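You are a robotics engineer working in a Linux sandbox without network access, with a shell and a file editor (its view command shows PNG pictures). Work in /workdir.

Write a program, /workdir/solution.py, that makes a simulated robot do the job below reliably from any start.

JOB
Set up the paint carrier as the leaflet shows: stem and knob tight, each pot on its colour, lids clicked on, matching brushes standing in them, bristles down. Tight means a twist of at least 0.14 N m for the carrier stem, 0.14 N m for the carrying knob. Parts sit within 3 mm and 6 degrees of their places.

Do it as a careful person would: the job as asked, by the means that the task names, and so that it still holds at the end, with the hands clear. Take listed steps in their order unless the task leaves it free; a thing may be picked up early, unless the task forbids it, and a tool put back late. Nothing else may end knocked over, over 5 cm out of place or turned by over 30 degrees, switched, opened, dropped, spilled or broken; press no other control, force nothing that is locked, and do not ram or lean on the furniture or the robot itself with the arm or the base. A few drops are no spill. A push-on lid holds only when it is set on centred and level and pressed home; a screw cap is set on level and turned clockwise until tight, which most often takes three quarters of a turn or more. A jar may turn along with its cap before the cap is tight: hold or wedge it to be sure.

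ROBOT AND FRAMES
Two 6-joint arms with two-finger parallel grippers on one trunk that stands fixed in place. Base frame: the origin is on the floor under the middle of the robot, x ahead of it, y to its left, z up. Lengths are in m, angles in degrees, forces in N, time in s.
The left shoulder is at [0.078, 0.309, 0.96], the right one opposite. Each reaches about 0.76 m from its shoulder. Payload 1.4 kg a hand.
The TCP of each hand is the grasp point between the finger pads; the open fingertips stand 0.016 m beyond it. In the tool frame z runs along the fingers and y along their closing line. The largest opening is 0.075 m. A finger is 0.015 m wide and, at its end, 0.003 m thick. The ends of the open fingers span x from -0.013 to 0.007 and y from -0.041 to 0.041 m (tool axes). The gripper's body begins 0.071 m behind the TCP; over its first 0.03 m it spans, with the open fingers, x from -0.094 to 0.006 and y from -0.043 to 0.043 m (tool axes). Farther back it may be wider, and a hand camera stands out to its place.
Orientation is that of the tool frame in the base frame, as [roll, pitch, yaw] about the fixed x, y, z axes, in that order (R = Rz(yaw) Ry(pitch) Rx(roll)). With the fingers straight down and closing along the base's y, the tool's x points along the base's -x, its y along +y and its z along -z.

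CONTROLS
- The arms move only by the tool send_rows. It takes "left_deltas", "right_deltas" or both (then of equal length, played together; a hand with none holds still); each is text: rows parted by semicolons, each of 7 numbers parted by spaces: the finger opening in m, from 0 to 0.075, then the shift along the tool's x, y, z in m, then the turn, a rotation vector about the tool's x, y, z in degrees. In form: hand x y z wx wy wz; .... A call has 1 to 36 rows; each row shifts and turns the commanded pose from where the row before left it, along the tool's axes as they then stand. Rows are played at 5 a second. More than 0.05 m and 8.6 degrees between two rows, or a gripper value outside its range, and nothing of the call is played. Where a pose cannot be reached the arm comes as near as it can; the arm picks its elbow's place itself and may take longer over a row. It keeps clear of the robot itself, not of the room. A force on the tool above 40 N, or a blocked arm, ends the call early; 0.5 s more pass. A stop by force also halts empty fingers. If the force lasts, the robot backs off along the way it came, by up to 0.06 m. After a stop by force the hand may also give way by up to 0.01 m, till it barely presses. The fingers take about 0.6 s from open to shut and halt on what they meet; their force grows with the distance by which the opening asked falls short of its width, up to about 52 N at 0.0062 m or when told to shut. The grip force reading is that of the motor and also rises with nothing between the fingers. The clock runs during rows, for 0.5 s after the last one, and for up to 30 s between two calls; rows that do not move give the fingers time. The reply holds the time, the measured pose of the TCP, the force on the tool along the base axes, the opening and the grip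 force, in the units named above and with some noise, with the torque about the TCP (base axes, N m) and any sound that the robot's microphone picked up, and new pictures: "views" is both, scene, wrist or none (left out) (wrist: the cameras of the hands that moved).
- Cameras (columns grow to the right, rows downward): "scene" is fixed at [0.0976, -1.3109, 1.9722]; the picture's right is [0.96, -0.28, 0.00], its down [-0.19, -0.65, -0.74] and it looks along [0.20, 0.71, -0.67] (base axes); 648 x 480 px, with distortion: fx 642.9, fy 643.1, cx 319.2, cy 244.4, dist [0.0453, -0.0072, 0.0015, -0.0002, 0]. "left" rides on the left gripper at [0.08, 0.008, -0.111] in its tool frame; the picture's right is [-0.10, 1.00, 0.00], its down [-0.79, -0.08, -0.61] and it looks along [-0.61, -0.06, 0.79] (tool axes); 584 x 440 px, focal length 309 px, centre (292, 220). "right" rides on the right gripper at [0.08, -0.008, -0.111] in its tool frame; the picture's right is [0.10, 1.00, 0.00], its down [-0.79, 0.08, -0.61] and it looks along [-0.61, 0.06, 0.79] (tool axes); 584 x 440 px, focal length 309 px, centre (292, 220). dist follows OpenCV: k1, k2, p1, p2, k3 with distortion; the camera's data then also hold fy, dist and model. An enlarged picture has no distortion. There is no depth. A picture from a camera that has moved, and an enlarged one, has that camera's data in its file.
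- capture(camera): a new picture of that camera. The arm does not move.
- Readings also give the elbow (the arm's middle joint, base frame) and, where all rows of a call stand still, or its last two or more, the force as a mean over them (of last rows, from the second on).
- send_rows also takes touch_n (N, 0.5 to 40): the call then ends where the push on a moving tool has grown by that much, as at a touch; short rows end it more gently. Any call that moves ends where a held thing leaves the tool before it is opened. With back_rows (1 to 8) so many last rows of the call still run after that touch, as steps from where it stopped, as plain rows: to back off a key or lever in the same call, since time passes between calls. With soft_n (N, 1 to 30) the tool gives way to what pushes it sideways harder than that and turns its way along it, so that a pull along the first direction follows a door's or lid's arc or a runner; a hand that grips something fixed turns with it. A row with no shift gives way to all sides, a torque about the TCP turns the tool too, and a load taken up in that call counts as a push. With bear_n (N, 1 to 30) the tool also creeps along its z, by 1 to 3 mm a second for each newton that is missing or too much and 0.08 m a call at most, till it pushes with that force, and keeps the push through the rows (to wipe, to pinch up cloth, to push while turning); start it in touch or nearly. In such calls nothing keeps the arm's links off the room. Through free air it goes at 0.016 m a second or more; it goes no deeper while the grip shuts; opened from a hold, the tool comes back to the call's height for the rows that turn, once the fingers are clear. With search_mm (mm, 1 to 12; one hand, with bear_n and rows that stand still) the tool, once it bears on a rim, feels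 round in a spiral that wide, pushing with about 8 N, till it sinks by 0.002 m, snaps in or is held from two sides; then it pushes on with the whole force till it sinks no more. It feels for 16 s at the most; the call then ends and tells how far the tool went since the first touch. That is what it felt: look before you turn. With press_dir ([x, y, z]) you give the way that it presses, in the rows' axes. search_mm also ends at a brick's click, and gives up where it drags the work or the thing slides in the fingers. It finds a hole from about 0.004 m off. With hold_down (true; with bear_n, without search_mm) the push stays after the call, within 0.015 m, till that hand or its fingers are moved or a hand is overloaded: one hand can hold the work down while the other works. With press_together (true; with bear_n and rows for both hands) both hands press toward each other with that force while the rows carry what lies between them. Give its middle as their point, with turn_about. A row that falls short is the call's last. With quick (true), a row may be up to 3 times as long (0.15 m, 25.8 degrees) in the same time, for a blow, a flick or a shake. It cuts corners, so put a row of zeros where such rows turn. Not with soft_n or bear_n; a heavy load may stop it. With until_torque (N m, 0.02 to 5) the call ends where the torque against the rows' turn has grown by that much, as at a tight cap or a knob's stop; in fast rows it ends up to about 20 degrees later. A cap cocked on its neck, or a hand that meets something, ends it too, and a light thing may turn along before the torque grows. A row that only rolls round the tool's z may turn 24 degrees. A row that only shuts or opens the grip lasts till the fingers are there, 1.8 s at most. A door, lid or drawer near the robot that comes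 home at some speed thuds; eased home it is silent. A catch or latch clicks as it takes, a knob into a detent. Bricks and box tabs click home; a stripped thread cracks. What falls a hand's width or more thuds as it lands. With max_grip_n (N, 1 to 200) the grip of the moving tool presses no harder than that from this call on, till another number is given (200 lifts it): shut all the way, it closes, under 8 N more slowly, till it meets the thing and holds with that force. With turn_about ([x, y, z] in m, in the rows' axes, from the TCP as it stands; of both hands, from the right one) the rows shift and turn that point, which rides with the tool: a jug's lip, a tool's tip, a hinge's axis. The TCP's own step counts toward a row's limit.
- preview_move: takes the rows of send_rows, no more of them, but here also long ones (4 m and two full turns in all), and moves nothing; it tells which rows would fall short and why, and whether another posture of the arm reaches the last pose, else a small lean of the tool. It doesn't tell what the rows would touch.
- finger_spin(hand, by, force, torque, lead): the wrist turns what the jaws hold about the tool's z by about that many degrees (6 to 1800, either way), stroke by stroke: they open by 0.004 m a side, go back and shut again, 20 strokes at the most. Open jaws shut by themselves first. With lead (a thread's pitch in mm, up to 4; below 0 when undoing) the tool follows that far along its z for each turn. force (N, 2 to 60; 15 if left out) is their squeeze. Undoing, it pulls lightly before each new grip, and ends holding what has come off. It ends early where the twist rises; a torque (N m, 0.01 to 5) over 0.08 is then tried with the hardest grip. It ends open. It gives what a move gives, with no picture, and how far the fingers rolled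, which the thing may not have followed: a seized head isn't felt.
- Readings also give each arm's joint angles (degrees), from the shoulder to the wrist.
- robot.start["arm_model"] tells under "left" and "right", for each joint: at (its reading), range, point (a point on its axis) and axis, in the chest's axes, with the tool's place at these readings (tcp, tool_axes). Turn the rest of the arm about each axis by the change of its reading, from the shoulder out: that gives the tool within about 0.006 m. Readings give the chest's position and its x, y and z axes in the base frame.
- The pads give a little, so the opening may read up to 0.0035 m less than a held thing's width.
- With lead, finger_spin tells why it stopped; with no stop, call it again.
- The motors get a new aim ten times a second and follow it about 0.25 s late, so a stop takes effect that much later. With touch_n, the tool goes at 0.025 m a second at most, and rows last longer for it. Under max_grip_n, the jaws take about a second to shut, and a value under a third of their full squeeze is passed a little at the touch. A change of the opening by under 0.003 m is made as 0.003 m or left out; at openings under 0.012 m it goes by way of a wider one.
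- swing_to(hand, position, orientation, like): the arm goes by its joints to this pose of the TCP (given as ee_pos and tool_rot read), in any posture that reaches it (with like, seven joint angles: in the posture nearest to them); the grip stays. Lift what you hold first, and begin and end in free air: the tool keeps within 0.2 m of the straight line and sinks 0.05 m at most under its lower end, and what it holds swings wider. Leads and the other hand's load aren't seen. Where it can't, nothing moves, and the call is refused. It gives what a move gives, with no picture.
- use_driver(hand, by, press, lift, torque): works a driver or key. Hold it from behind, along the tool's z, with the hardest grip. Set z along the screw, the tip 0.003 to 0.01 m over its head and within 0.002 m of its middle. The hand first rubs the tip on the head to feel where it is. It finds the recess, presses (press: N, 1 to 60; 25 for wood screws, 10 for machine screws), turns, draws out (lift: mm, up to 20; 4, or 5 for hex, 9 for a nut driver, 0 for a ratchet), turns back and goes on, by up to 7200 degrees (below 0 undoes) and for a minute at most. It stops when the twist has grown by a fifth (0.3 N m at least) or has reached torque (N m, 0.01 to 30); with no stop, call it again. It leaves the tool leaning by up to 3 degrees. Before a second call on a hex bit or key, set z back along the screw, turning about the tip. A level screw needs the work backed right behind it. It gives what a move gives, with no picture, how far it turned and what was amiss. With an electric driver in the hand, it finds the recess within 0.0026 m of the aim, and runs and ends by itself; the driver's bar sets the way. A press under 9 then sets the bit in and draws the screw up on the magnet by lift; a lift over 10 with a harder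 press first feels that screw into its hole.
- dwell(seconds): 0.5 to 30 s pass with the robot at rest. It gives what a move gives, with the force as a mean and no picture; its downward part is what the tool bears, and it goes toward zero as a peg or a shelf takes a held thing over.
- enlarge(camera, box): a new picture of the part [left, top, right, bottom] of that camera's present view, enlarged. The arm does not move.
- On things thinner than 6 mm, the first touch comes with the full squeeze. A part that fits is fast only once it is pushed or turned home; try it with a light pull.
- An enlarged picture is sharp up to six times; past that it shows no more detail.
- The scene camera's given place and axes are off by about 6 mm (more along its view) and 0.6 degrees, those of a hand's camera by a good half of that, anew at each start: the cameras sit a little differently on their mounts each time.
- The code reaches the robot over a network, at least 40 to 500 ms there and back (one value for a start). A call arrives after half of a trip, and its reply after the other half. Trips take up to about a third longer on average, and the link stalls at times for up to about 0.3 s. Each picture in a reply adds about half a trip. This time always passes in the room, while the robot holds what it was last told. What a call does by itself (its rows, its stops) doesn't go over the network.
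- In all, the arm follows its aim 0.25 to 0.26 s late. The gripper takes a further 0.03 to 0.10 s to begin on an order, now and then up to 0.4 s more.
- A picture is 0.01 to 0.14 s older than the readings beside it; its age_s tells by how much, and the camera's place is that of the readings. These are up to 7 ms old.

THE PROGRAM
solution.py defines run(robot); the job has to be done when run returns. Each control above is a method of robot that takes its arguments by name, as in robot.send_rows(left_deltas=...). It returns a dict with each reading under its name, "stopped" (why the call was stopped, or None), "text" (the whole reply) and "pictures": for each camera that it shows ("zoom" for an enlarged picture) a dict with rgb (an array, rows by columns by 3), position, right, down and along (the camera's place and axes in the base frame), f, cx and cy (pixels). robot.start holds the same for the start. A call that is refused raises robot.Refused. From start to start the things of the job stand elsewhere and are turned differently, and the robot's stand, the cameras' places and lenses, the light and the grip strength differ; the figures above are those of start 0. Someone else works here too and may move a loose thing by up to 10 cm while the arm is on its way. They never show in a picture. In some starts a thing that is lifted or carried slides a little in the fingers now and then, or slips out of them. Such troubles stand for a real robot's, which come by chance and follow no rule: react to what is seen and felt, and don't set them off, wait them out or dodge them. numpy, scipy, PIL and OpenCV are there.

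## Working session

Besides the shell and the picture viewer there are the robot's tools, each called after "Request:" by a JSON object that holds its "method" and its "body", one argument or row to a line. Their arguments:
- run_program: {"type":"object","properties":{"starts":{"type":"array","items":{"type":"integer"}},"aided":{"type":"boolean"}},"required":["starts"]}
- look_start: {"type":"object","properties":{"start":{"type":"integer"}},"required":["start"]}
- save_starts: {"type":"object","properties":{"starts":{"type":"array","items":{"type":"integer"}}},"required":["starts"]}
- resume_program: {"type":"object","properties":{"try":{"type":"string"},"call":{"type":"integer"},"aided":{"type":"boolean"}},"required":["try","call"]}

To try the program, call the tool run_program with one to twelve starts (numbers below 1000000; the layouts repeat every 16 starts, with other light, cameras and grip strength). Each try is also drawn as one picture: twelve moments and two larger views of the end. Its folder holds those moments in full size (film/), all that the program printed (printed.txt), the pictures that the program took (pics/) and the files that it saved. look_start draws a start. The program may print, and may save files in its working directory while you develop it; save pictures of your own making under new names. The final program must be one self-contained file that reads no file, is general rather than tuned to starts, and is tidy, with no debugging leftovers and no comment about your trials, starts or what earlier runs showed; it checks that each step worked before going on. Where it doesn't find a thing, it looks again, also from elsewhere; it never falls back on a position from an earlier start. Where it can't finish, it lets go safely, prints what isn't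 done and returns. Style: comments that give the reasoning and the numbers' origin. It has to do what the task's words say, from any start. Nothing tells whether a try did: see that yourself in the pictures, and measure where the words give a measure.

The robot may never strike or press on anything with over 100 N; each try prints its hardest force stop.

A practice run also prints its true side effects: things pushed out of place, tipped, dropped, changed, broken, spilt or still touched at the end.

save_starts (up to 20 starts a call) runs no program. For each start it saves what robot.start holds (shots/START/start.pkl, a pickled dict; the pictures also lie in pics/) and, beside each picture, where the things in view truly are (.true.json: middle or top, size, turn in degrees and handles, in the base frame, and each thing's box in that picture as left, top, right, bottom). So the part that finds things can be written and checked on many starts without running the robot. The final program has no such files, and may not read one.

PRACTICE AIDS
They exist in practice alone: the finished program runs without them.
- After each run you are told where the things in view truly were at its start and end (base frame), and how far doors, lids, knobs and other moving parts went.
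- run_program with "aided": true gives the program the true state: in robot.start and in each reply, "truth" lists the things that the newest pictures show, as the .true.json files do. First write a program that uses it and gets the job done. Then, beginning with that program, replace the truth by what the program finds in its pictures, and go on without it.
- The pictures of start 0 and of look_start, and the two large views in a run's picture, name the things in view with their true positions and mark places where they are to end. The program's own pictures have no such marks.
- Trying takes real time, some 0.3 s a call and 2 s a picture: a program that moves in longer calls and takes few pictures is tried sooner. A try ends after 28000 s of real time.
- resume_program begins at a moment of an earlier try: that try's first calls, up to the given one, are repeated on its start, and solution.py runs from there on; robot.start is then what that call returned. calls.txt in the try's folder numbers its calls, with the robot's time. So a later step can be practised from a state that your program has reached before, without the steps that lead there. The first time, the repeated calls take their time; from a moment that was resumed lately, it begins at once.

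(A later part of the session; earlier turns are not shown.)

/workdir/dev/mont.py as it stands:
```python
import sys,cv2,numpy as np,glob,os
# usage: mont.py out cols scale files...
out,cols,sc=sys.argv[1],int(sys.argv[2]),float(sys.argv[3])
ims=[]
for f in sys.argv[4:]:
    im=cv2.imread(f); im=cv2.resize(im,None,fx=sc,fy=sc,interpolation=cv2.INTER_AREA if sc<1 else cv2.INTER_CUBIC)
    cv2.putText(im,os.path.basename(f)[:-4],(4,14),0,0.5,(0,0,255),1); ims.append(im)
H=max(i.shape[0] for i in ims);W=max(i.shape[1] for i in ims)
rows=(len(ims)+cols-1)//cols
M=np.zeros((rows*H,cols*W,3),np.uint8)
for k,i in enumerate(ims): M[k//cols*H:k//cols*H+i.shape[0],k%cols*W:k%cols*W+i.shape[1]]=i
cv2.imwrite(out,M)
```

View /workdir/dev/m.png

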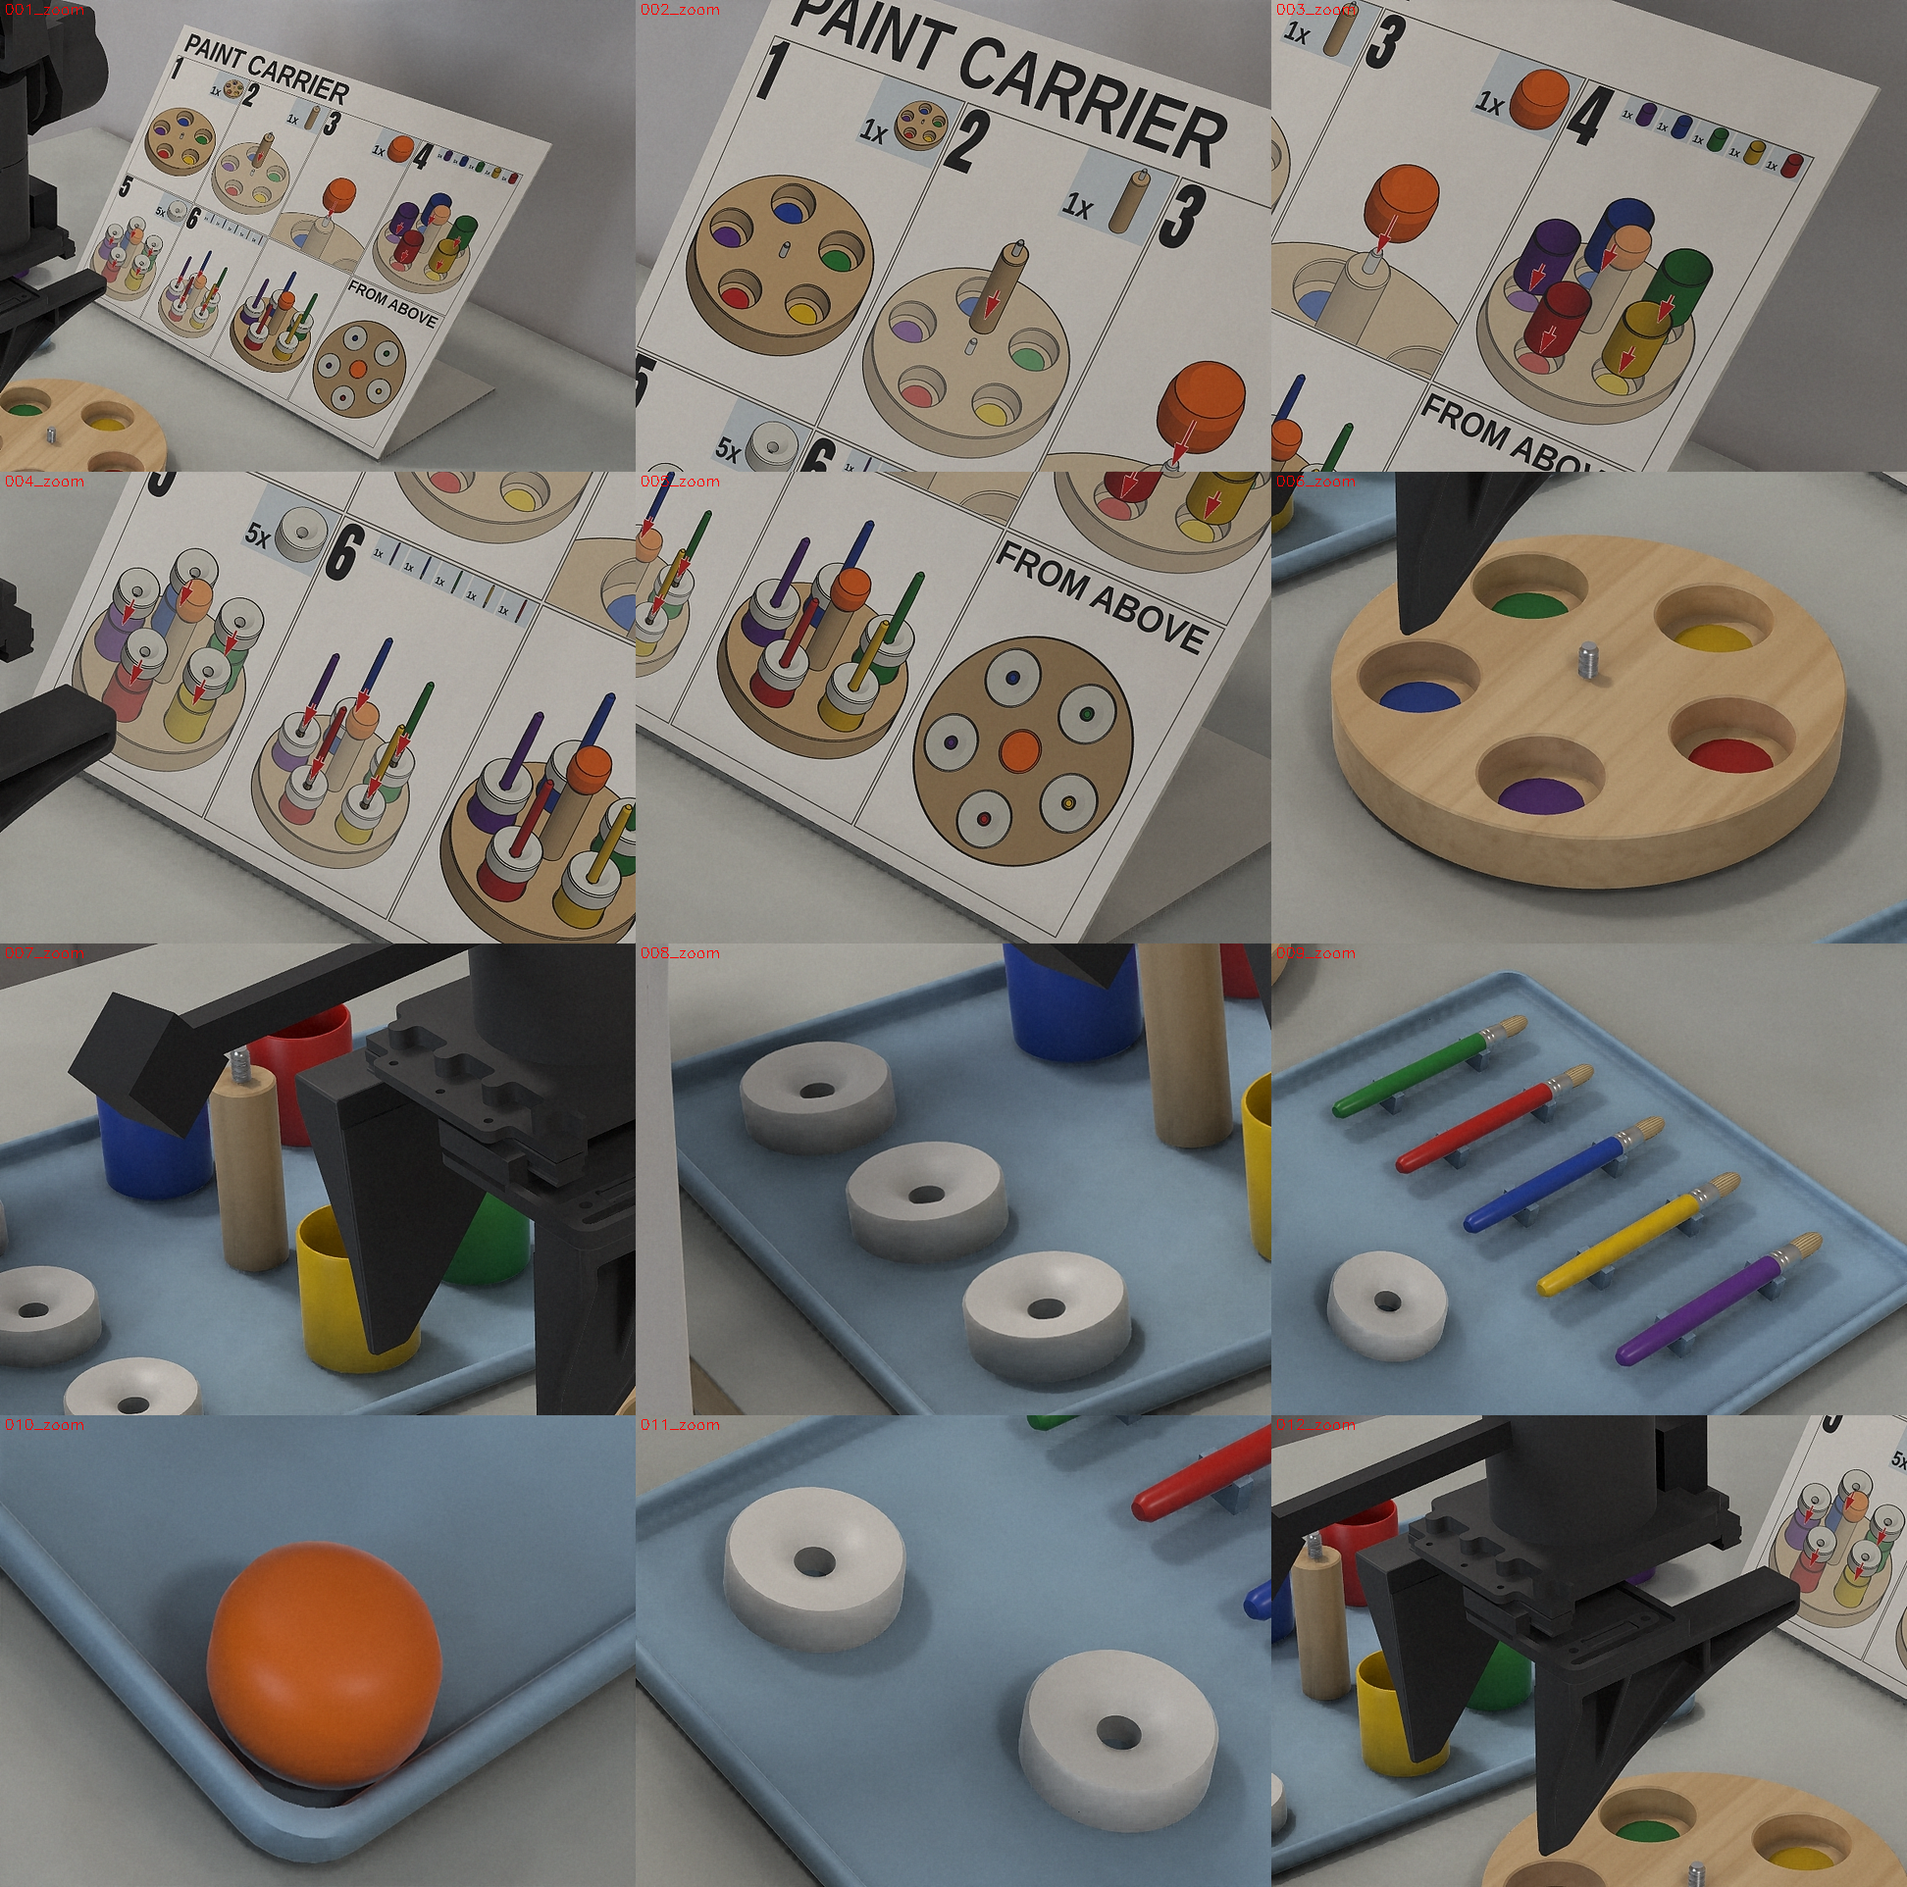

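```bash
cd /workdir; cat > dev/lib0.py <<'EOF'
import numpy as np, pickle, time
from scipy.spatial.transform import Rotation as Rot
def rpy(a): return Rot.from_euler('xyz',a,degrees=True).as_matrix()
def rv(v): return Rot.from_rotvec(v).as_matrix()
def logR(R): return Rot.from_matrix(R).as_rotvec()
DOWN=np.diag([-1.,1,-1])
def down(yaw=0,lean=0,side=0): return rv([0,0,np.radians(yaw)])@rv([np.radians(side),0,0])@rv([0,-np.radians(lean),0])@DOWN
class Rec:
    def __init__(s,robot):
        s.r=robot; s.start=robot.start; s.log=[('start',{},s.strip(robot.start))]; s.Refused=robot.Refused; s.last=robot.start
    def strip(s,r):
        d={k:v for k,v in r.items() if k!='pictures'}
        d['pictures']={c:{k:v for k,v in p.items() if k!='rgb'} for c,p in r.get('pictures',{}).items()}
        return d
    def __getattr__(s,n):
        def f(**k):
            t=time.time(); r=getattr(s.r,n)(**k); d=s.strip(r); d['real']=time.time()-t; s.log.append((n,k,d))
            if 'left_ee_pos' in r or 'right_ee_pos' in r: s.last={**s.last,**r}
            return r
        return f
    def save(s): pickle.dump(s.log,open('log.pkl','wb'))
class Arm:
    def __init__(s,rob,side):
        s.rob=rob; s.side=side; s.p,s.R=s.read(); s.g=min(0.075,rob.last[side+'_opening'])
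    def read(s): return np.array(s.rob.last[s.side+'_ee_pos']),rpy(s.rob.last[s.side+'_tool_rot'])
    def rows(s,p,R,step=0.03,turn=7,still=0,g=None):
        if g is not None: s.g=g
        w=logR(s.R.T@R); n=max(1,int(np.ceil(np.linalg.norm(p-s.p)/step)),int(np.ceil(np.degrees(np.linalg.norm(w))/turn)))
        out=[]; d=(p-s.p)/n; Rk=s.R
        for k in range(n):
            out.append([s.g,*(Rk.T@d),*np.degrees(w/n)]); Rk=Rk@rv(w/n)
        out+=[[s.g,0,0,0,0,0,0]]*still
        s.p,s.R=np.array(p,float),R
        return out
    def go(s,p=None,R=None,step=0.03,turn=7,still=0,g=None,**k):
        rows=s.rows(s.p if p is None else np.array(p,float),s.R if R is None else R,step,turn,still,g)
        while rows:
            part,rows=rows[:36],rows[36:]
            kk=dict(k)
            if rows: kk.pop('views',None)
            r=s.rob.send_rows(**{s.side+'_deltas':'; '.join(' '.join('%.5f'%v for v in row) for row in part)},**kk)
        return r
    def err(s):
        p,R=s.read(); return np.round((p-s.p)*1000,1),np.round(np.degrees(logR(R@s.R.T)),1)
EOF
cat > solution.py <<'EOF'
import sys; sys.path.insert(0,'/workdir/dev')
from lib0 import *
def run(robot):
    rob=Rec(robot)
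    try: main(rob)
    finally: rob.save()
def main(rob):
    f=open('out.txt','w')
    def P(*a): print(*a,file=f,flush=True)
    L=Arm(rob,'left'); R=Arm(rob,'right')
    B=np.array([0.472,0.01,0.77])
    r=R.go(B+[0,0,0.15],down(30),still=2,views='wrist'); P(r['text']); P(R.err())
    r=R.go(still=2); P('zero',R.err())
    r=R.go(still=2); P('zero',R.err())
    for d in ([1,0,0],[-1,0,0],[0,1,0],[0,-1,0],[0,0,1],[0,0,-1]):
        for k in range(6):
            r=R.go(R.p+0.002*np.array(d),views='wrist'); P(d,R.err(),r['right_ee_pos'],r['right_contact_force'],r['right_joint angles'])
    for yaw in (-40,0,40,80,120):
        for h in (0.12,0.05):
            r=R.go(B+[0,0,h],down(yaw),still=2,views='wrist'); P(yaw,h,R.err(),r['right_contact_force'],r['right_joint angles'])
    for yaw,lean,side in ((30,-30,0),(30,20,0),(30,0,25),(30,0,-25),(90,-30,0),(-30,-30,0)):
        r=R.go(B+[0,0,0.12],down(yaw,lean,side),still=2,views='wrist'); P(yaw,lean,side,R.err(),r['right_contact_force'],r['right_joint angles'])
    r=R.go([0.35,-0.4,0.95],down(0),still=2,views='wrist')
    for yaw in (40,0,-40,-80,-120):
        for h in (0.14,0.06):
            r=L.go(B+[0,0,h],down(yaw),still=2,views='wrist'); P(yaw,h,L.err(),r['left_contact_force'],r['left_joint angles'])
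    for yaw,lean,side in ((-30,-30,0),(-30,20,0),(-30,0,25),(-30,0,-25),(-90,-30,0),(30,-30,0)):
        r=L.go(B+[0,0,0.14],down(yaw,lean,side),still=2,views='wrist'); P(yaw,lean,side,L.err(),r['left_contact_force'],r['left_joint angles'])
    r=rob.preview_move(left_deltas='0.075 -0.5 0 0 0 0 0; 0.075 0 0 0 0 0 200'); P(r)
    print(sum(l[2].get('real',0) for l in rob.log))
EOF
```

```text
(no output)
```

Request:
{"method": "run_program", "body": {
  "starts": [9],
  "aided": true
}}

```text
start 9: the program ran to its end; ended at 109 s after 73 calls; force stops 0; side effects: none; picture: runs/003_start9/film.png
truly, at the start (base frame, m): carrier base middle [0.472, 0.01, 0.761], turned -79.0 degrees; red pot middle [0.561, 0.381, 0.771], turned 160.0 degrees; red stubby brush middle [0.545, -0.255, 0.756], turned -86.0 degrees; yellow pot middle [0.478, 0.221, 0.771], turned -92.0 degrees; yellow stubby brush middle [0.552, -0.351, 0.756], turned -86.0 degrees; green pot middle [0.7, 0.312, 0.767], turned 50.0 degrees; green stubby brush middle [0.542, -0.208, 0.756], turned -86.0 degrees; blue pot middle [0.484, 0.393, 0.771], turned -92.0 degrees; blue stubby brush middle [0.549, -0.303, 0.756], turned -86.0 degrees; purple pot middle [0.56, 0.207, 0.771], turned -7.0 degrees; purple stubby brush middle [0.556, -0.399, 0.756], turned -86.0 degrees; funnel lid middle [0.379, 0.397, 0.752], turned 88.0 degrees; funnel lid middle [0.376, 0.311, 0.752], turned 88.0 degrees; funnel lid middle [0.373, 0.225, 0.752], turned 88.0 degrees; funnel lid middle [0.382, -0.229, 0.752], turned 94.0 degrees; funnel lid middle [0.364, -0.32, 0.752], turned -53.0 degrees
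truly, at the end (base frame, m): carrier base middle [0.472, 0.01, 0.761], turned -79.0 degrees; red pot middle [0.561, 0.381, 0.771], turned 160.0 degrees; red stubby brush middle [0.545, -0.255, 0.756], turned -86.0 degrees; yellow pot middle [0.478, 0.221, 0.771], turned -92.0 degrees; yellow stubby brush middle [0.552, -0.351, 0.756], turned -86.0 degrees; green pot middle [0.7, 0.312, 0.767], turned 50.0 degrees; green stubby brush middle [0.542, -0.208, 0.756], turned -86.0 degrees; blue pot middle [0.484, 0.393, 0.771], turned -92.0 degrees; blue stubby brush middle [0.549, -0.303, 0.756], turned -86.0 degrees; purple pot middle [0.56, 0.207, 0.771], turned -7.0 degrees; purple stubby brush middle [0.556, -0.399, 0.756], turned -86.0 degrees; funnel lid middle [0.379, 0.397, 0.752], turned 88.0 degrees; funnel lid middle [0.376, 0.311, 0.752], turned 88.0 degrees; funnel lid middle [0.373, 0.225, 0.752], turned 88.0 degrees; funnel lid middle [0.382, -0.229, 0.752], turned 94.0 degrees; funnel lid middle [0.364, -0.32, 0.752], turned -53.0 degrees
71.76169490814209
```

```bash
cd /workdir; cat runs/*_start9/out.txt | cut -c1-1500; ls runs/*_start9/pics | head -12
```

```text
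time: 3.7
left_ee_pos: [0.2622, 0.4616, 0.9656]
left_tool_rot: [179.6, -0.1, -179.7]
left_contact_force: [-0.1, 0.2, 1.1]
left_torque: [0.02, 0.0, 0.01]
left_opening: 0.075
left_grasp_force: 0.1
left_joint angles: [-33.1, 4.8, 0.0, 102.9, 72.2, 90.4, -32.8]
left_elbow: [0.0949, 0.3231, 1.2231]
right_ee_pos: [0.4315, -0.078, 0.9275]
right_tool_rot: [-179.8, -1.1, -155.4]
right_contact_force: [3.7, 2.2, 1.2]
right_torque: [0.02, 0.05, -0.03]
right_opening: 0.075
right_grasp_force: 0.1
right_joint angles: [30.3, 54.2, 0.0, 37.5, 89.3, 90.0, 5.7]
right_elbow: [0.262, -0.182, 1.1142]
right hand out of reach, approached as far as the arm can: row 15 (row 15: joint 4 at its end (1 is at the shoulder); short by 0.007 m and 0.0 degrees)
right joints allow a turn about the tool's z of: [110.0, -120.0]
chest position: [-0.0, 0.0003, 0.9601]
chest axes: [[1.0, 0.0, 0.0], [0.0, 1.0, 0.0], [0.0, 0.0, 1.0]]
(array([-40.5, -88. ,   7.5]), array([-0.7,  0.9, -5.4]))
zero (array([-38.1, -86.8,   6.7]), array([-0.1,  0.2, -5.5]))
zero (array([-38.1, -86.8,   6.7]), array([-0.1,  0.2, -5.5]))
[1, 0, 0] (array([-39.3, -87.2,   6.6]), array([-0.1,  0.2, -5.5])) [0.4347, -0.0772, 0.9266] [1.7, 1.6, 0.6] [30.2, 54.0, 0.0, 38.0, 88.2, 90.0, 5.7]
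[1, 0, 0] (array([-40.4, -87.1,   6.4]), array([-0. , -0. , -5.6])) [0.4356, -0.0771, 0.9264] [0.3, 0.6, -0.3] [30.1, 54.1, 0.0, 37.9, 88.1, 90.0, 5.7]
[1, 0, 0] (array([-40.6, -87.3,   6.5]), array([ 0. , -0.1, -5.7])) [0.4374, -0.0773, 0.9265] [-2.3, -1.5, -0.8] [30.0, 54.6, 0.0, 36.8, 88.5, 90.0, 5.7]
[1, 0, 0] (array([-41.5, -87.3,   6.7]), array([ 0.1, -0.2, -5.7])) [0.4385, -0.0773, 0.9267] [-1.9, -0.5, -0.3] [29.9, 54.9, 0.0, 36.2, 88.7, 90.0, 5.7]
[1, 0, 0] (array([-43.5, -87.3,   6.7]), array([ 0.1, -0.2, -5.7])) [0.4385, -0.0773, 0.9267] [-2.5, -0.6, -0.3] [29.9, 54.9, 0.0, 36.2, 88.7, 90.0, 5.7]
[1, 0, 0] (array([-43.9, -87.7,   4.9]), array([ 0.2, -0.4, -5.9])) [0.4401, -0.0777, 0.9249] [-2.4, -0.7, -0.3] [29.8, 54.8, 0.0, 36.8, 88.0, 90.0, 5.7]
[-1, 0, 0] (array([-42.9, -87.5,   4.3]), array([ 0.2, -0.4, -5.8])) [0.4391, -0.0775, 0.9243] [-0.2, -0.1, 0.1] [29.8, 54.5, 0.0, 37.5, 87.6, 90.0, 5.7]
[-1, 0, 0] (array([-42.5, -87.2,   3.9]), array([ 0.2, -0.4, -5.7])) [0.4375, -0.0772, 0.9239] [2.1, 0.5, -0.9] [30.0, 53.9, 0.0, 38.7, 87.1, 90.0, 5.7]
[-1, 0, 0] (array([-41.8, -87.4,   4.3]), array([ 0.1, -0.3, -5.6])) [0.4362, -0.0774, 0.9243] [2.9, 1.7, 0.9] [30.0, 53.2, 0.0, 39.9, 86.6, 90.0, 5.7]
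[-1, 0, 0] (array([-41.8, -87.2,   4.2]), array([ 0.2, -0.4, -5.6])) [0.4342, -0.0772, 0.9242] [3.4, 1.2, 1.1] [30.2, 52.4, 0.0, 41.3, 85.8, 90.0, 5.8]
[-1, 0, 0] (array([-41.2, -86.9,   4.9]), array([ 0.2, -0.4, -5.5])) [0.4328, -0.0769, 0.9249] [3.7, 0.9, 0.2] [30.3, 51.9, 0.0, 42.0, 85.6, 90.0, 5.9]
[-1, 0, 0] (array([-41.6, -86.5,   4.8]), array([ 0.2, -0.4, -5.5])) [0.4304, -0.0765, 0.9248] [5.2, 2.6, 1.6] [30.5, 51.2, 0.0, 43.4, 85.0, 90.0, 6.0]
[0, 1, 0] (array([-41.1, -86. ,   6. ]), array([ 0.4, -0.6, -5.5])) [0.4309, -0.074, 0.926] [-2.7, -2.6, -1.1] [30.7, 51.3, 0.0, 42.8, 85.1, 90.0, 6.2]
[0, 1, 0] (array([-41.6, -87.1,   6. ]), array([ 0.5, -0.7, -5.5])) [0.4304, -0.0731, 0.926] [-2.9, -1.7, -0.2] [30.8, 51.4, 0.0, 42.7, 85.1, 90.0, 6.3]
[0, 1, 0] (array([-40.6, -85.7,   5.6]), array([ 0.5, -0.7, -5.5])) [0.4314, -0.0697, 0.9256] [-5.1, -2.2, -1.8] [31.1, 52.3, 0.0, 41.2, 85.7, 90.0, 6.6]
[0, 1, 0] (array([-40.4, -86.5,   6.4]), array([ 0.5, -0.8, -5.5])) [0.4316, -0.0685, 0.9264] [-2.0, -1.5, -1.0] [31.3, 52.8, 0.0, 40.1, 86.3, 90.0, 6.7]
[0, 1, 0] (array([-40.1, -86.7,   5.9]), array([ 0.5, -0.7, -5.5])) [0.4319, -0.0667, 0.9259] [-3.7, -3.0, -1.4] [31.4, 53.2, 0.0, 39.4, 86.5, 90.0, 6.9]
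[0, 1, 0] (array([-40.4, -86.9,   6.2]), array([ 0.5, -0.7, -5.5])) [0.4316, -0.0649, 0.9262] [-5.0, -3.6, -0.9] [31.6, 53.9, 0.0, 38.0, 87.3, 90.0, 7.1]
[0, -1, 0] (array([-40.9, -86.8,   5. ]), array([ 0.3, -0.4, -5.7])) [0.4311, -0.0668, 0.925] [2.5, 0.8, 0.3] [31.4, 53.5, 0.0, 39.2, 86.8, 90.0, 7.1]
[0, -1, 0] (array([-41. , -86.3,   4.6]), array([ 0.2, -0.4, -5.8])) [0.431, -0.0683, 0.9246] [3.4, 2.4, 0.3] [31.3, 53.3, 0.0, 39.6, 86.7, 90.0, 7.1]
[0, -1, 0] (array([-42.1, -85.9,   4. ]), array([ 0.2, -0.4, -5.9])) [0.4299, -0.0699, 0.924] [1.9, 1.7, 0.9] [31.2, 52.4, 0.0, 41.4, 85.8, 90.0, 7.1]
[0, -1, 0] (array([-42.3, -85.1,   4. ]), array([ 0.2, -0.4, -6. ])) [0.4297, -0.0711, 0.924] [0.0, -0.4, -0.2] [31.0, 52.0, 0.0, 42.3, 85.4, 90.0, 7.0]
[0, -1, 0] (array([-42.2, -85.3,   3.8]), array([ 0.2, -0.4, -5.9])) [0.4298, -0.0733, 0.9238] [2.1, 2.3, 0.4] [30.8, 51.5, 0.0, 43.1, 85.0, 90.0, 6.8]
[0, -1, 0] (array([-42.4, -85.5,   3.7]), array([ 0.1, -0.3, -5.9])) [0.4296, -0.0755, 0.9237] [2.2, 1.4, 0.7] [30.6, 51.0, 0.0, 44.0, 84.6, 90.0, 6.5]
[0, 0, 1] (array([-41.8, -85.5,   2.9]), array([ 0.2, -0.4, -5.9])) [0.4302, -0.0755, 0.9249] [-0.6, 0.0, -0.5] [30.6, 51.2, 0.0, 43.5, 84.9, 90.0, 6.5]
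[0, 0, 1] (array([-41.9, -85.5,   2.8]), array([ 0.2, -0.4, -5.9])) [0.4301, -0.0755, 0.9268] [0.2, 0.8, -0.2] [30.6, 51.3, 0.0, 42.8, 85.4, 90.0, 6.5]
[0, 0, 1] (array([-41.6, -85.1,   3.2]), array([ 0.2, -0.4, -5.9])) [0.4304, -0.0751, 0.9292] [0.3, 0.5, -0.6] [30.6, 51.5, 0.0, 42.0, 86.1, 90.0, 6.5]
[0, 0, 1] (array([-41.8, -85.5,   4.5]), array([ 0.4, -0.5, -5.9])) [0.4302, -0.0755, 0.9325] [3.5, 2.7, 0.9] [30.6, 51.4, 0.0, 41.2, 86.7, 90.0, 6.5]
[0, 0, 1] (array([-42.1, -85.7,   3.4]), array([ 0.2, -0.4, -5.9])) [0.4299, -0.0757, 0.9334] [0.1, -0.2, -0.8] [30.6, 51.6, 0.0, 40.7, 87.2, 90.0, 6.5]
[0, 0, 1] (array([-42. , -85.7,   2.7]), array([ 0.3, -0.5, -5.9])) [0.43, -0.0757, 0.9347] [-0.3, 0.1, 0.2] [30.6, 51.7, 0.0, 40.2, 87.5, 90.0, 6.5]
[0, 0, -1] (array([-42.4, -85.8,   4. ]), array([ 0.2, -0.4, -5.9])) [0.4296, -0.0758, 0.934] [2.6, 1.9, 0.9] [30.6, 51.6, 0.0, 40.6, 87.3, 90.0, 6.5]
[0, 0, -1] (array([-43. , -85.9,   4.7]), array([ 0.2, -0.4, -5.9])) [0.429, -0.0759, 0.9327] [0.6, 0.1, -1.3] [30.6, 51.4, 0.0, 41.3, 86.9, 90.0, 6.5]
[0, 0, -1] (array([-42.5, -86.2,   4.6]), array([ 0.2, -0.4, -5.9])) [0.4295, -0.0762, 0.9306] [0.9, 1.9, 1.3] [30.5, 51.2, 0.0, 42.2, 86.2, 90.0, 6.5]
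[0, 0, -1] (array([-42.3, -86.2,   5.9]), array([ 0.2, -0.4, -5.9])) [0.4297, -0.0762, 0.9299] [0.2, 1.1, 0.4] [30.5, 51.1, 0.0, 42.5, 85.9, 90.0, 6.5]
[0, 0, -1] (array([-42.5, -85.5,   6.5]), array([ 0.2, -0.4, -5.9])) [0.4295, -0.0755, 0.9285] [1.1, 1.0, 0.6] [30.6, 51.0, 0.0, 42.9, 85.5, 90.0, 6.5]
[0, 0, -1] (array([-42.5, -86.3,   4.6]), array([ 0.2, -0.4, -5.9])) [0.4295, -0.0763, 0.9246] [2.8, 2.7, 1.5] [30.6, 50.7, 0.0, 44.3, 84.5, 90.0, 6.5]
-40 0.12 (array([-42.3, -86.6,   3.5]), array([ 0.2, -0.4, -5.1])) [2.4, 0.4, -0.3] [25.6, 40.6, 0.0, 69.2, 69.7, 90.0, 70.7]
-40 0.05 (array([-40. , -86.4,   7.7]), array([ 0.2, -0.5, -5.2])) [0.3, 0.4, 0.6] [25.5, 44.5, 0.0, 77.7, 57.2, 90.0, 70.7]
0 0.12 (array([-41.7, -86.6,   6.9]), array([ 0.3, -0.7, -6. ])) [-1.4, -1.6, -0.6] [27.9, 46.9, 0.0, 57.4, 74.9, 90.1, 33.9]
0 0.05 (array([-41.7, -87. ,   7.8]), array([ 0.3, -0.8, -5.7])) [1.0, 0.1, 0.3] [27.9, 49.4, 0.0, 68.8, 60.9, 90.1, 33.6]
40 0.12 (array([-40.9, -86. ,   4.8]), array([ 0.2, -0.6, -5.6])) [-2.2, -1.5, -1.4] [31.5, 50.2, 0.0, 52.0, 77.2, 90.2, -2.9]
40 0.05 (array([-39.8, -85.2,   5.7]), array([ 0.2, -0.6, -5.6])) [0.4, 0.6, 1.4] [31.5, 52.5, 0.0, 63.6, 63.2, 90.2, -2.9]
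80 0.12 (array([-42.5, -87.6,   4.3]), array([ 0.2, -0.5, -5.7])) [3.7, 2.0, 1.5] [34.9, 46.1, 0.0, 59.5, 73.9, 90.2, -39.4]
80 0.05 (array([-42.1, -85.1,   9.5]), array([ 0.4, -0.8, -5.6])) [-1.3, -1.1, 0.4] [35.1, 48.7, 0.0, 69.8, 60.6, 90.2, -39.4]
120 0.12 (array([-40.5, -86.4,   6.9]), array([ 0.3, -0.6, -5.7])) [-1.5, -1.1, -0.5] [36.8, 39.2, 0.0, 70.7, 69.3, 90.2, -77.5]
120 0.05 (array([-40.6, -87.1,   8.2]), array([ 0.3, -0.5, -5.6])) [0.6, 0.5, 1.0] [36.8, 43.1, 0.0, 80.2, 56.1, 90.2, -77.6]
30 -30 0 (array([-43.2, -86. , -34.6]), array([19.4, -7.4, 48.6])) [-0.3, -0.2, 0.7] [36.7, 62.5, 0.0, 41.0, 87.4, 93.6, -43.4]
30 20 0 (array([-44. , -88.2, -37.7]), array([19. , -6.9, 48.1])) [3.8, 1.2, -0.8] [22.1, 29.0, 0.0, 101.3, 30.0, 55.4, -49.4]
30 0 25 (array([-43.8, -87.2, -36. ]), array([19.2, -9.2, 47.2])) [4.2, 3.0, 0.9] [23.7, 61.4, 0.0, 44.4, 88.3, 57.8, -62.6]
30 0 -25 (array([-46.2, -87.6, -39.5]), array([19.2, -8.6, 47.9])) [-1.1, -1.0, -1.1] [36.2, 23.4, 0.0, 110.2, 18.1, 93.0, -38.7]
90 -30 0 (array([-44.6, -87.5, -38.6]), array([19.5, -9.3, 47.5])) [0.4, -0.1, -1.3] [42.7, 26.7, 0.0, 108.4, 28.1, 105.1, -93.3]
-30 -30 0 (array([-43.9, -89.7, -35.7]), array([ 13.9, -19. , 100.5])) [1.0, 0.8, 1.0] [35.2, 63.3, 0.0, 39.6, 88.2, 91.9, -37.7]
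40 0.14 (array([-32.5,  68.7,   6.3]), array([ 0.8,  0.2, -5.8])) [-4.1, 4.0, -1.2] [25.5, 46.1, 0.0, 54.5, 79.9, 90.6, 59.7]
40 0.06 (array([-30.6,  67.7,  60.9]), array([ 0.6, -0. , -5.8])) [1.5, -0.8, 0.1] [25.5, 46.3, 0.0, 59.9, 74.0, 90.6, 59.7]
0 0.14 (array([-29.9,  66.5,  -8.3]), array([ 0. , -0.4, 28.9])) [2.4, -0.6, 0.2] [25.8, 47.0, 0.0, 56.2, 76.5, 90.2, 54.7]
0 0.06 (array([-31.5,  66.4,  64. ]), array([ 0.2, -0.1, 28.8])) [2.1, 0.0, 1.8] [25.9, 47.1, 0.0, 57.9, 75.1, 90.2, 54.7]
-40 0.14 (array([-30.3,  65.8, -10. ]), array([-0.1, -0.4, 66.2])) [-4.2, 1.3, -0.5] [26.0, 47.7, 0.0, 55.5, 76.6, 90.3, 52.2]
-40 0.06 (array([-30.7,  66.1,  67.1]), array([ 0.1, -0.3, 66.2])) [0.8, -0.1, 0.4] [26.0, 47.7, 0.0, 56.1, 76.1, 90.3, 52.2]
-80 0.14 (array([-30.7,  66.7, -11.4]), array([  0. ,  -0.4, 104.2])) [-4.1, 2.9, -0.4] [26.1, 48.1, 0.0, 55.0, 76.9, 90.4, 50.3]
-80 0.06 (array([-30.4,  66.6,  66.5]), array([ 1.000e-01, -5.000e-01,  1.042e+02])) [1.2, -0.1, 1.5] [26.1, 48.3, 0.0, 55.1, 76.7, 90.4, 50.3]
-120 0.14 (array([-29.9,  66.8, -12.5]), array([ -0.2,  -0.7, 143.3])) [3.3, -0.6, 2.2] [26.2, 48.3, 0.0, 54.8, 76.7, 90.6, 49.5]
-120 0.06 (array([-30.5,  66.3,  66.5]), array([-1.000e-01, -3.000e-01,  1.433e+02])) [3.6, 0.2, 2.3] [26.1, 48.3, 0.0, 55.1, 76.6, 90.2, 49.5]
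-30 -30 0 (array([-32.6,  67.7,  51.8]), array([  0. ,  -7.3, 127.7])) [1.9, -0.3, -0.3] [17.7, 19.5, 0.0, 94.2, 52.1, 68.8, 117.4]
-30 20 0 (array([-31.4,  68.5,  54.7]), array([-30.4,  38.6, 119.6])) [-1.8, 1.2, -0.8] [19.1, 21.0, 0.0, 89.2, 57.6, 73.6, 117.3]
-30 0 25 (array([-30.2,  69.2,  53.3]), array([-30.2,  37.9, 120.2])) [-3.2, 0.7, 0.0] [11.1, 44.0, 0.0, 64.7, 85.0, 48.3, 93.0]
-30 0 -25 (array([-32.1,  69.8,  52.6]), array([ -7.9,  50.2, 111.9])) [2.4, -0.1, -0.2] [13.5, 15.7, 0.0, 107.5, 34.3, 56.0, 117.7]
-90 -30 0 (array([-31.1,  69.6,  51.1]), array([-10.6,  40.4, 140.7])) [-4.0, -0.5, -0.3] [9.0, 53.2, 0.0, 58.9, 86.3, 32.9, 49.4]
30 -30 0 (array([-32.4,  71.1,  51.8]), array([-26.8,  21. ,  64.8])) [3.2, 0.5, -0.6] [8.0, 25.2, 0.0, 108.6, 28.7, 29.6, 116.8]
{'stopped': None, 'text': 'left hand would fall short: row 1, 2 (row 1: joint 2 at its end (1 is at the shoulder); short by 0.008 m and 0.0 degrees; no clear posture reaches the last pose from here; it does with the tool turned by [29.0, -2.0, 6.0] degrees about the base axes)', 'left hand would fall short': 'row 1, 2 (row 1: joint 2 at its end (1 is at the shoulder); short by 0.008 m and 0.0 degrees; no clear posture reaches the last pose from here; it does with the tool turned by [29.0, -2.0, 6.0] degrees about the base axes)', 'truth': [{'name': 'carrier base', 'centre': [0.472, 0.01, 0.761], 'size': [0.208, 0.208, 0.042], 'yaw': -79.0, 'tilt': 0, 'foot_top_z': [0.74, 0.782]}, {'name': 'red pot', 'centre': [0.561, 0.381, 0.771], 'size': [0.048, 0.048, 0.054], 'yaw': 160.0, 'tilt': 0, 'foot_top_z': [0.744, 0.798]}, {'name': 'red stubby brush', 'centre': [0.545, -0.255, 0.756], 'size': [0.011, 0.011, 0.136], 'yaw': -86.0, 'tilt': 90, 'foot_top_z': [0.751, 0.762]}, {'name': 'yellow pot', 'centre': [0.478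, 0.221, 0.771], 'size': [0.048, 0.048, 0.054], 'yaw': -92.0, 'tilt': 0, 'foot_top_z': [0.744, 0.798]}, {'name': 'yellow stubby brush', 'centre': [0.552, -0.351, 0.756], 'size': [0.011, 0.011, 0.136], 'yaw': -86.0, 'tilt': 90, 'foot_top_z': [0.751, 0.762]}, {'name': 'green pot', 'centre': [0.7, 0.312, 0.767], 'size': [0.048, 0.048, 0.054], 'yaw': 50.0, 'tilt': 0, 'foot_top_z': [0.74, 0.794]}, {'name': 'green stubby brush', 'centre': [0.542, -0.208, 0.756], 'size': [0.011, 0.01
000_left.json
000_left.png
000_right.json
000_right.png
000_scene.json
000_scene.png
001_right.json
001_right.png
005_right.json
005_right.png
006_right.json
006_right.png
```

```bash
cd /workdir; ls runs/003_start9/pics/*.png | wc -l; python3 dev/mont.py dev/m.png 3 1 runs/003_start9/pics/0{05,41,42,44,46,48,50,51}_right.png runs/003_start9/pics/058_left.png;  python3 -c "
import json,pickle,numpy as np
for s in range(16):
    T={}
    for c in ['scene','left','right']:
        for t in json.load(open(f'shots/{s}/pics/000_{c}.true.json'))['things']:
            T[(t['name'],tuple(t['centre']))]=t
    L=np.array([.06,.3]);R=np.array([.06,-.3])
    d=lambda t,S: round(float(np.linalg.norm(np.array(t['centre'][:2])-S)),2)
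    print(s,'base',[(d(t,L),d(t,R)) for t in T.values() if 'base' in t['name']],'pots',[d(t,L) for t in T.values() if 'pot' in t['name']],'lids',[(t['centre'][0],min(d(t,L),d(t,R))) for t in T.values() if 'lid' in t['name']][::2],'br',[d(t,R) for t in T.values() if 'brush' in t['name']][::2],[(t['name'],t['centre'],t['size']) for t in T.values() if 'knob' in t['name']])
"
```

```text
73
0 base [(0.53, 0.46)] pots [0.57, 0.46, 0.54, 0.43, 0.56] lids [(0.389, 0.33), (0.389, 0.36), (0.425, 0.37)] br [0.49, 0.49, 0.51] []
1 base [(0.54, 0.4)] pots [0.5, 0.41, 0.44, 0.37, 0.49] lids [(0.322, 0.26), (0.328, 0.31), (0.34, 0.3)] br [0.45, 0.44, 0.49] []
2 base [(0.55, 0.47)] pots [0.49, 0.41, 0.6, 0.38, 0.6] lids [(0.335, 0.28), (0.335, 0.31), (0.351, 0.3)] br [0.45, 0.45, 0.48] []
3 base [(0.52, 0.52)] pots [0.55, 0.43, 0.65, 0.42, 0.54] lids [(0.364, 0.31), (0.373, 0.33), (0.411, 0.35)] br [0.51, 0.52, 0.5] []
4 base [(0.47, 0.41)] pots [0.39, 0.31, 0.35, 0.29, 0.38] lids [(0.238, 0.19), (0.242, 0.22), (0.255, 0.2)] br [0.36, 0.37, 0.38] []
5 base [(0.5, 0.51)] pots [0.63, 0.39, 0.47, 0.39, 0.67] lids [(0.335, 0.29), (0.335, 0.29), (0.34, 0.28)] br [0.46, 0.47, 0.46] []
6 base [(0.53, 0.38)] pots [0.49, 0.43, 0.54, 0.38, 0.68] lids [(0.335, 0.28), (0.335, 0.34), (0.325, 0.3)] br [0.45, 0.44, 0.5] []
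7 base [(0.61, 0.5)] pots [0.53, 0.46, 0.49, 0.43, 0.65] lids [(0.383, 0.32), (0.382, 0.37), (0.463, 0.42)] br [0.52, 0.52, 0.55] []
8 base [(0.38, 0.35)] pots [0.38, 0.28, 0.51, 0.28, 0.5] lids [(0.213, 0.18), (0.224, 0.18), (0.23, 0.17)] br [0.34, 0.35, 0.36] []
9 base [(0.5, 0.52)] pots [0.51, 0.43, 0.64, 0.43, 0.51] lids [(0.379, 0.33), (0.373, 0.32), (0.364, 0.3)] br [0.49, 0.49, 0.51] []
10 base [(0.56, 0.49)] pots [0.54, 0.45, 0.5, 0.44, 0.56] lids [(0.389, 0.33), (0.389, 0.36), (0.376, 0.32)] br [0.5, 0.51, 0.51] []
11 base [(0.54, 0.53)] pots [0.51, 0.44, 0.5, 0.44, 0.51] lids [(0.384, 0.34), (0.388, 0.34), (0.394, 0.33)] br [0.5, 0.5, 0.51] []
12 base [(0.62, 0.49)] pots [0.5, 0.47, 0.53, 0.43] lids [(0.38, 0.32), (0.378, 0.38), (0.425, 0.39)] br [0.5, 0.5, 0.54] []
13 base [(0.48, 0.43)] pots [0.54, 0.33, 0.43, 0.32, 0.43] lids [(0.266, 0.22), (0.27, 0.23), (0.272, 0.21)] br [0.4, 0.41, 0.42] []
14 base [(0.56, 0.33)] pots [0.43, 0.41, 0.49, 0.32, 0.57] lids [(0.263, 0.22), (0.273, 0.34), (0.277, 0.26)] br [0.42, 0.41, 0.48] []
15 base [(0.58, 0.4)] pots [0.49, 0.45, 0.66, 0.39, 0.53] lids [(0.335, 0.28), (0.335, 0.37), (0.354, 0.33)] br [0.47, 0.47, 0.51] [][ WARN:0@0.044] global loadsave.cpp:275 findDecoder imread_('runs/003_start9/pics/046_right.png'): can't open/read file: check file path/integrity
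Traceback (most recent call last):
  File "/workdir/dev/mont.py", line 6, in <module>
    im=cv2.imread(f); im=cv2.resize(im,None,fx=sc,fy=sc,interpolation=cv2.INTER_AREA if sc<1 else cv2.INTER_CUBIC)
                         ~~~~~~~~~~^^^^^^^^^^^^^^^^^^^^^^^^^^^^^^^^^^^^^^^^^^^^^^^^^^^^^^^^^^^^^^^^^^^^^^^^^^^^^^^
cv2.error: OpenCV(4.12.0) /io/opencv/modules/imgproc/src/resize.cpp:4208: error: (-215:Assertion failed) !ssize.empty() in function 'resize'
```

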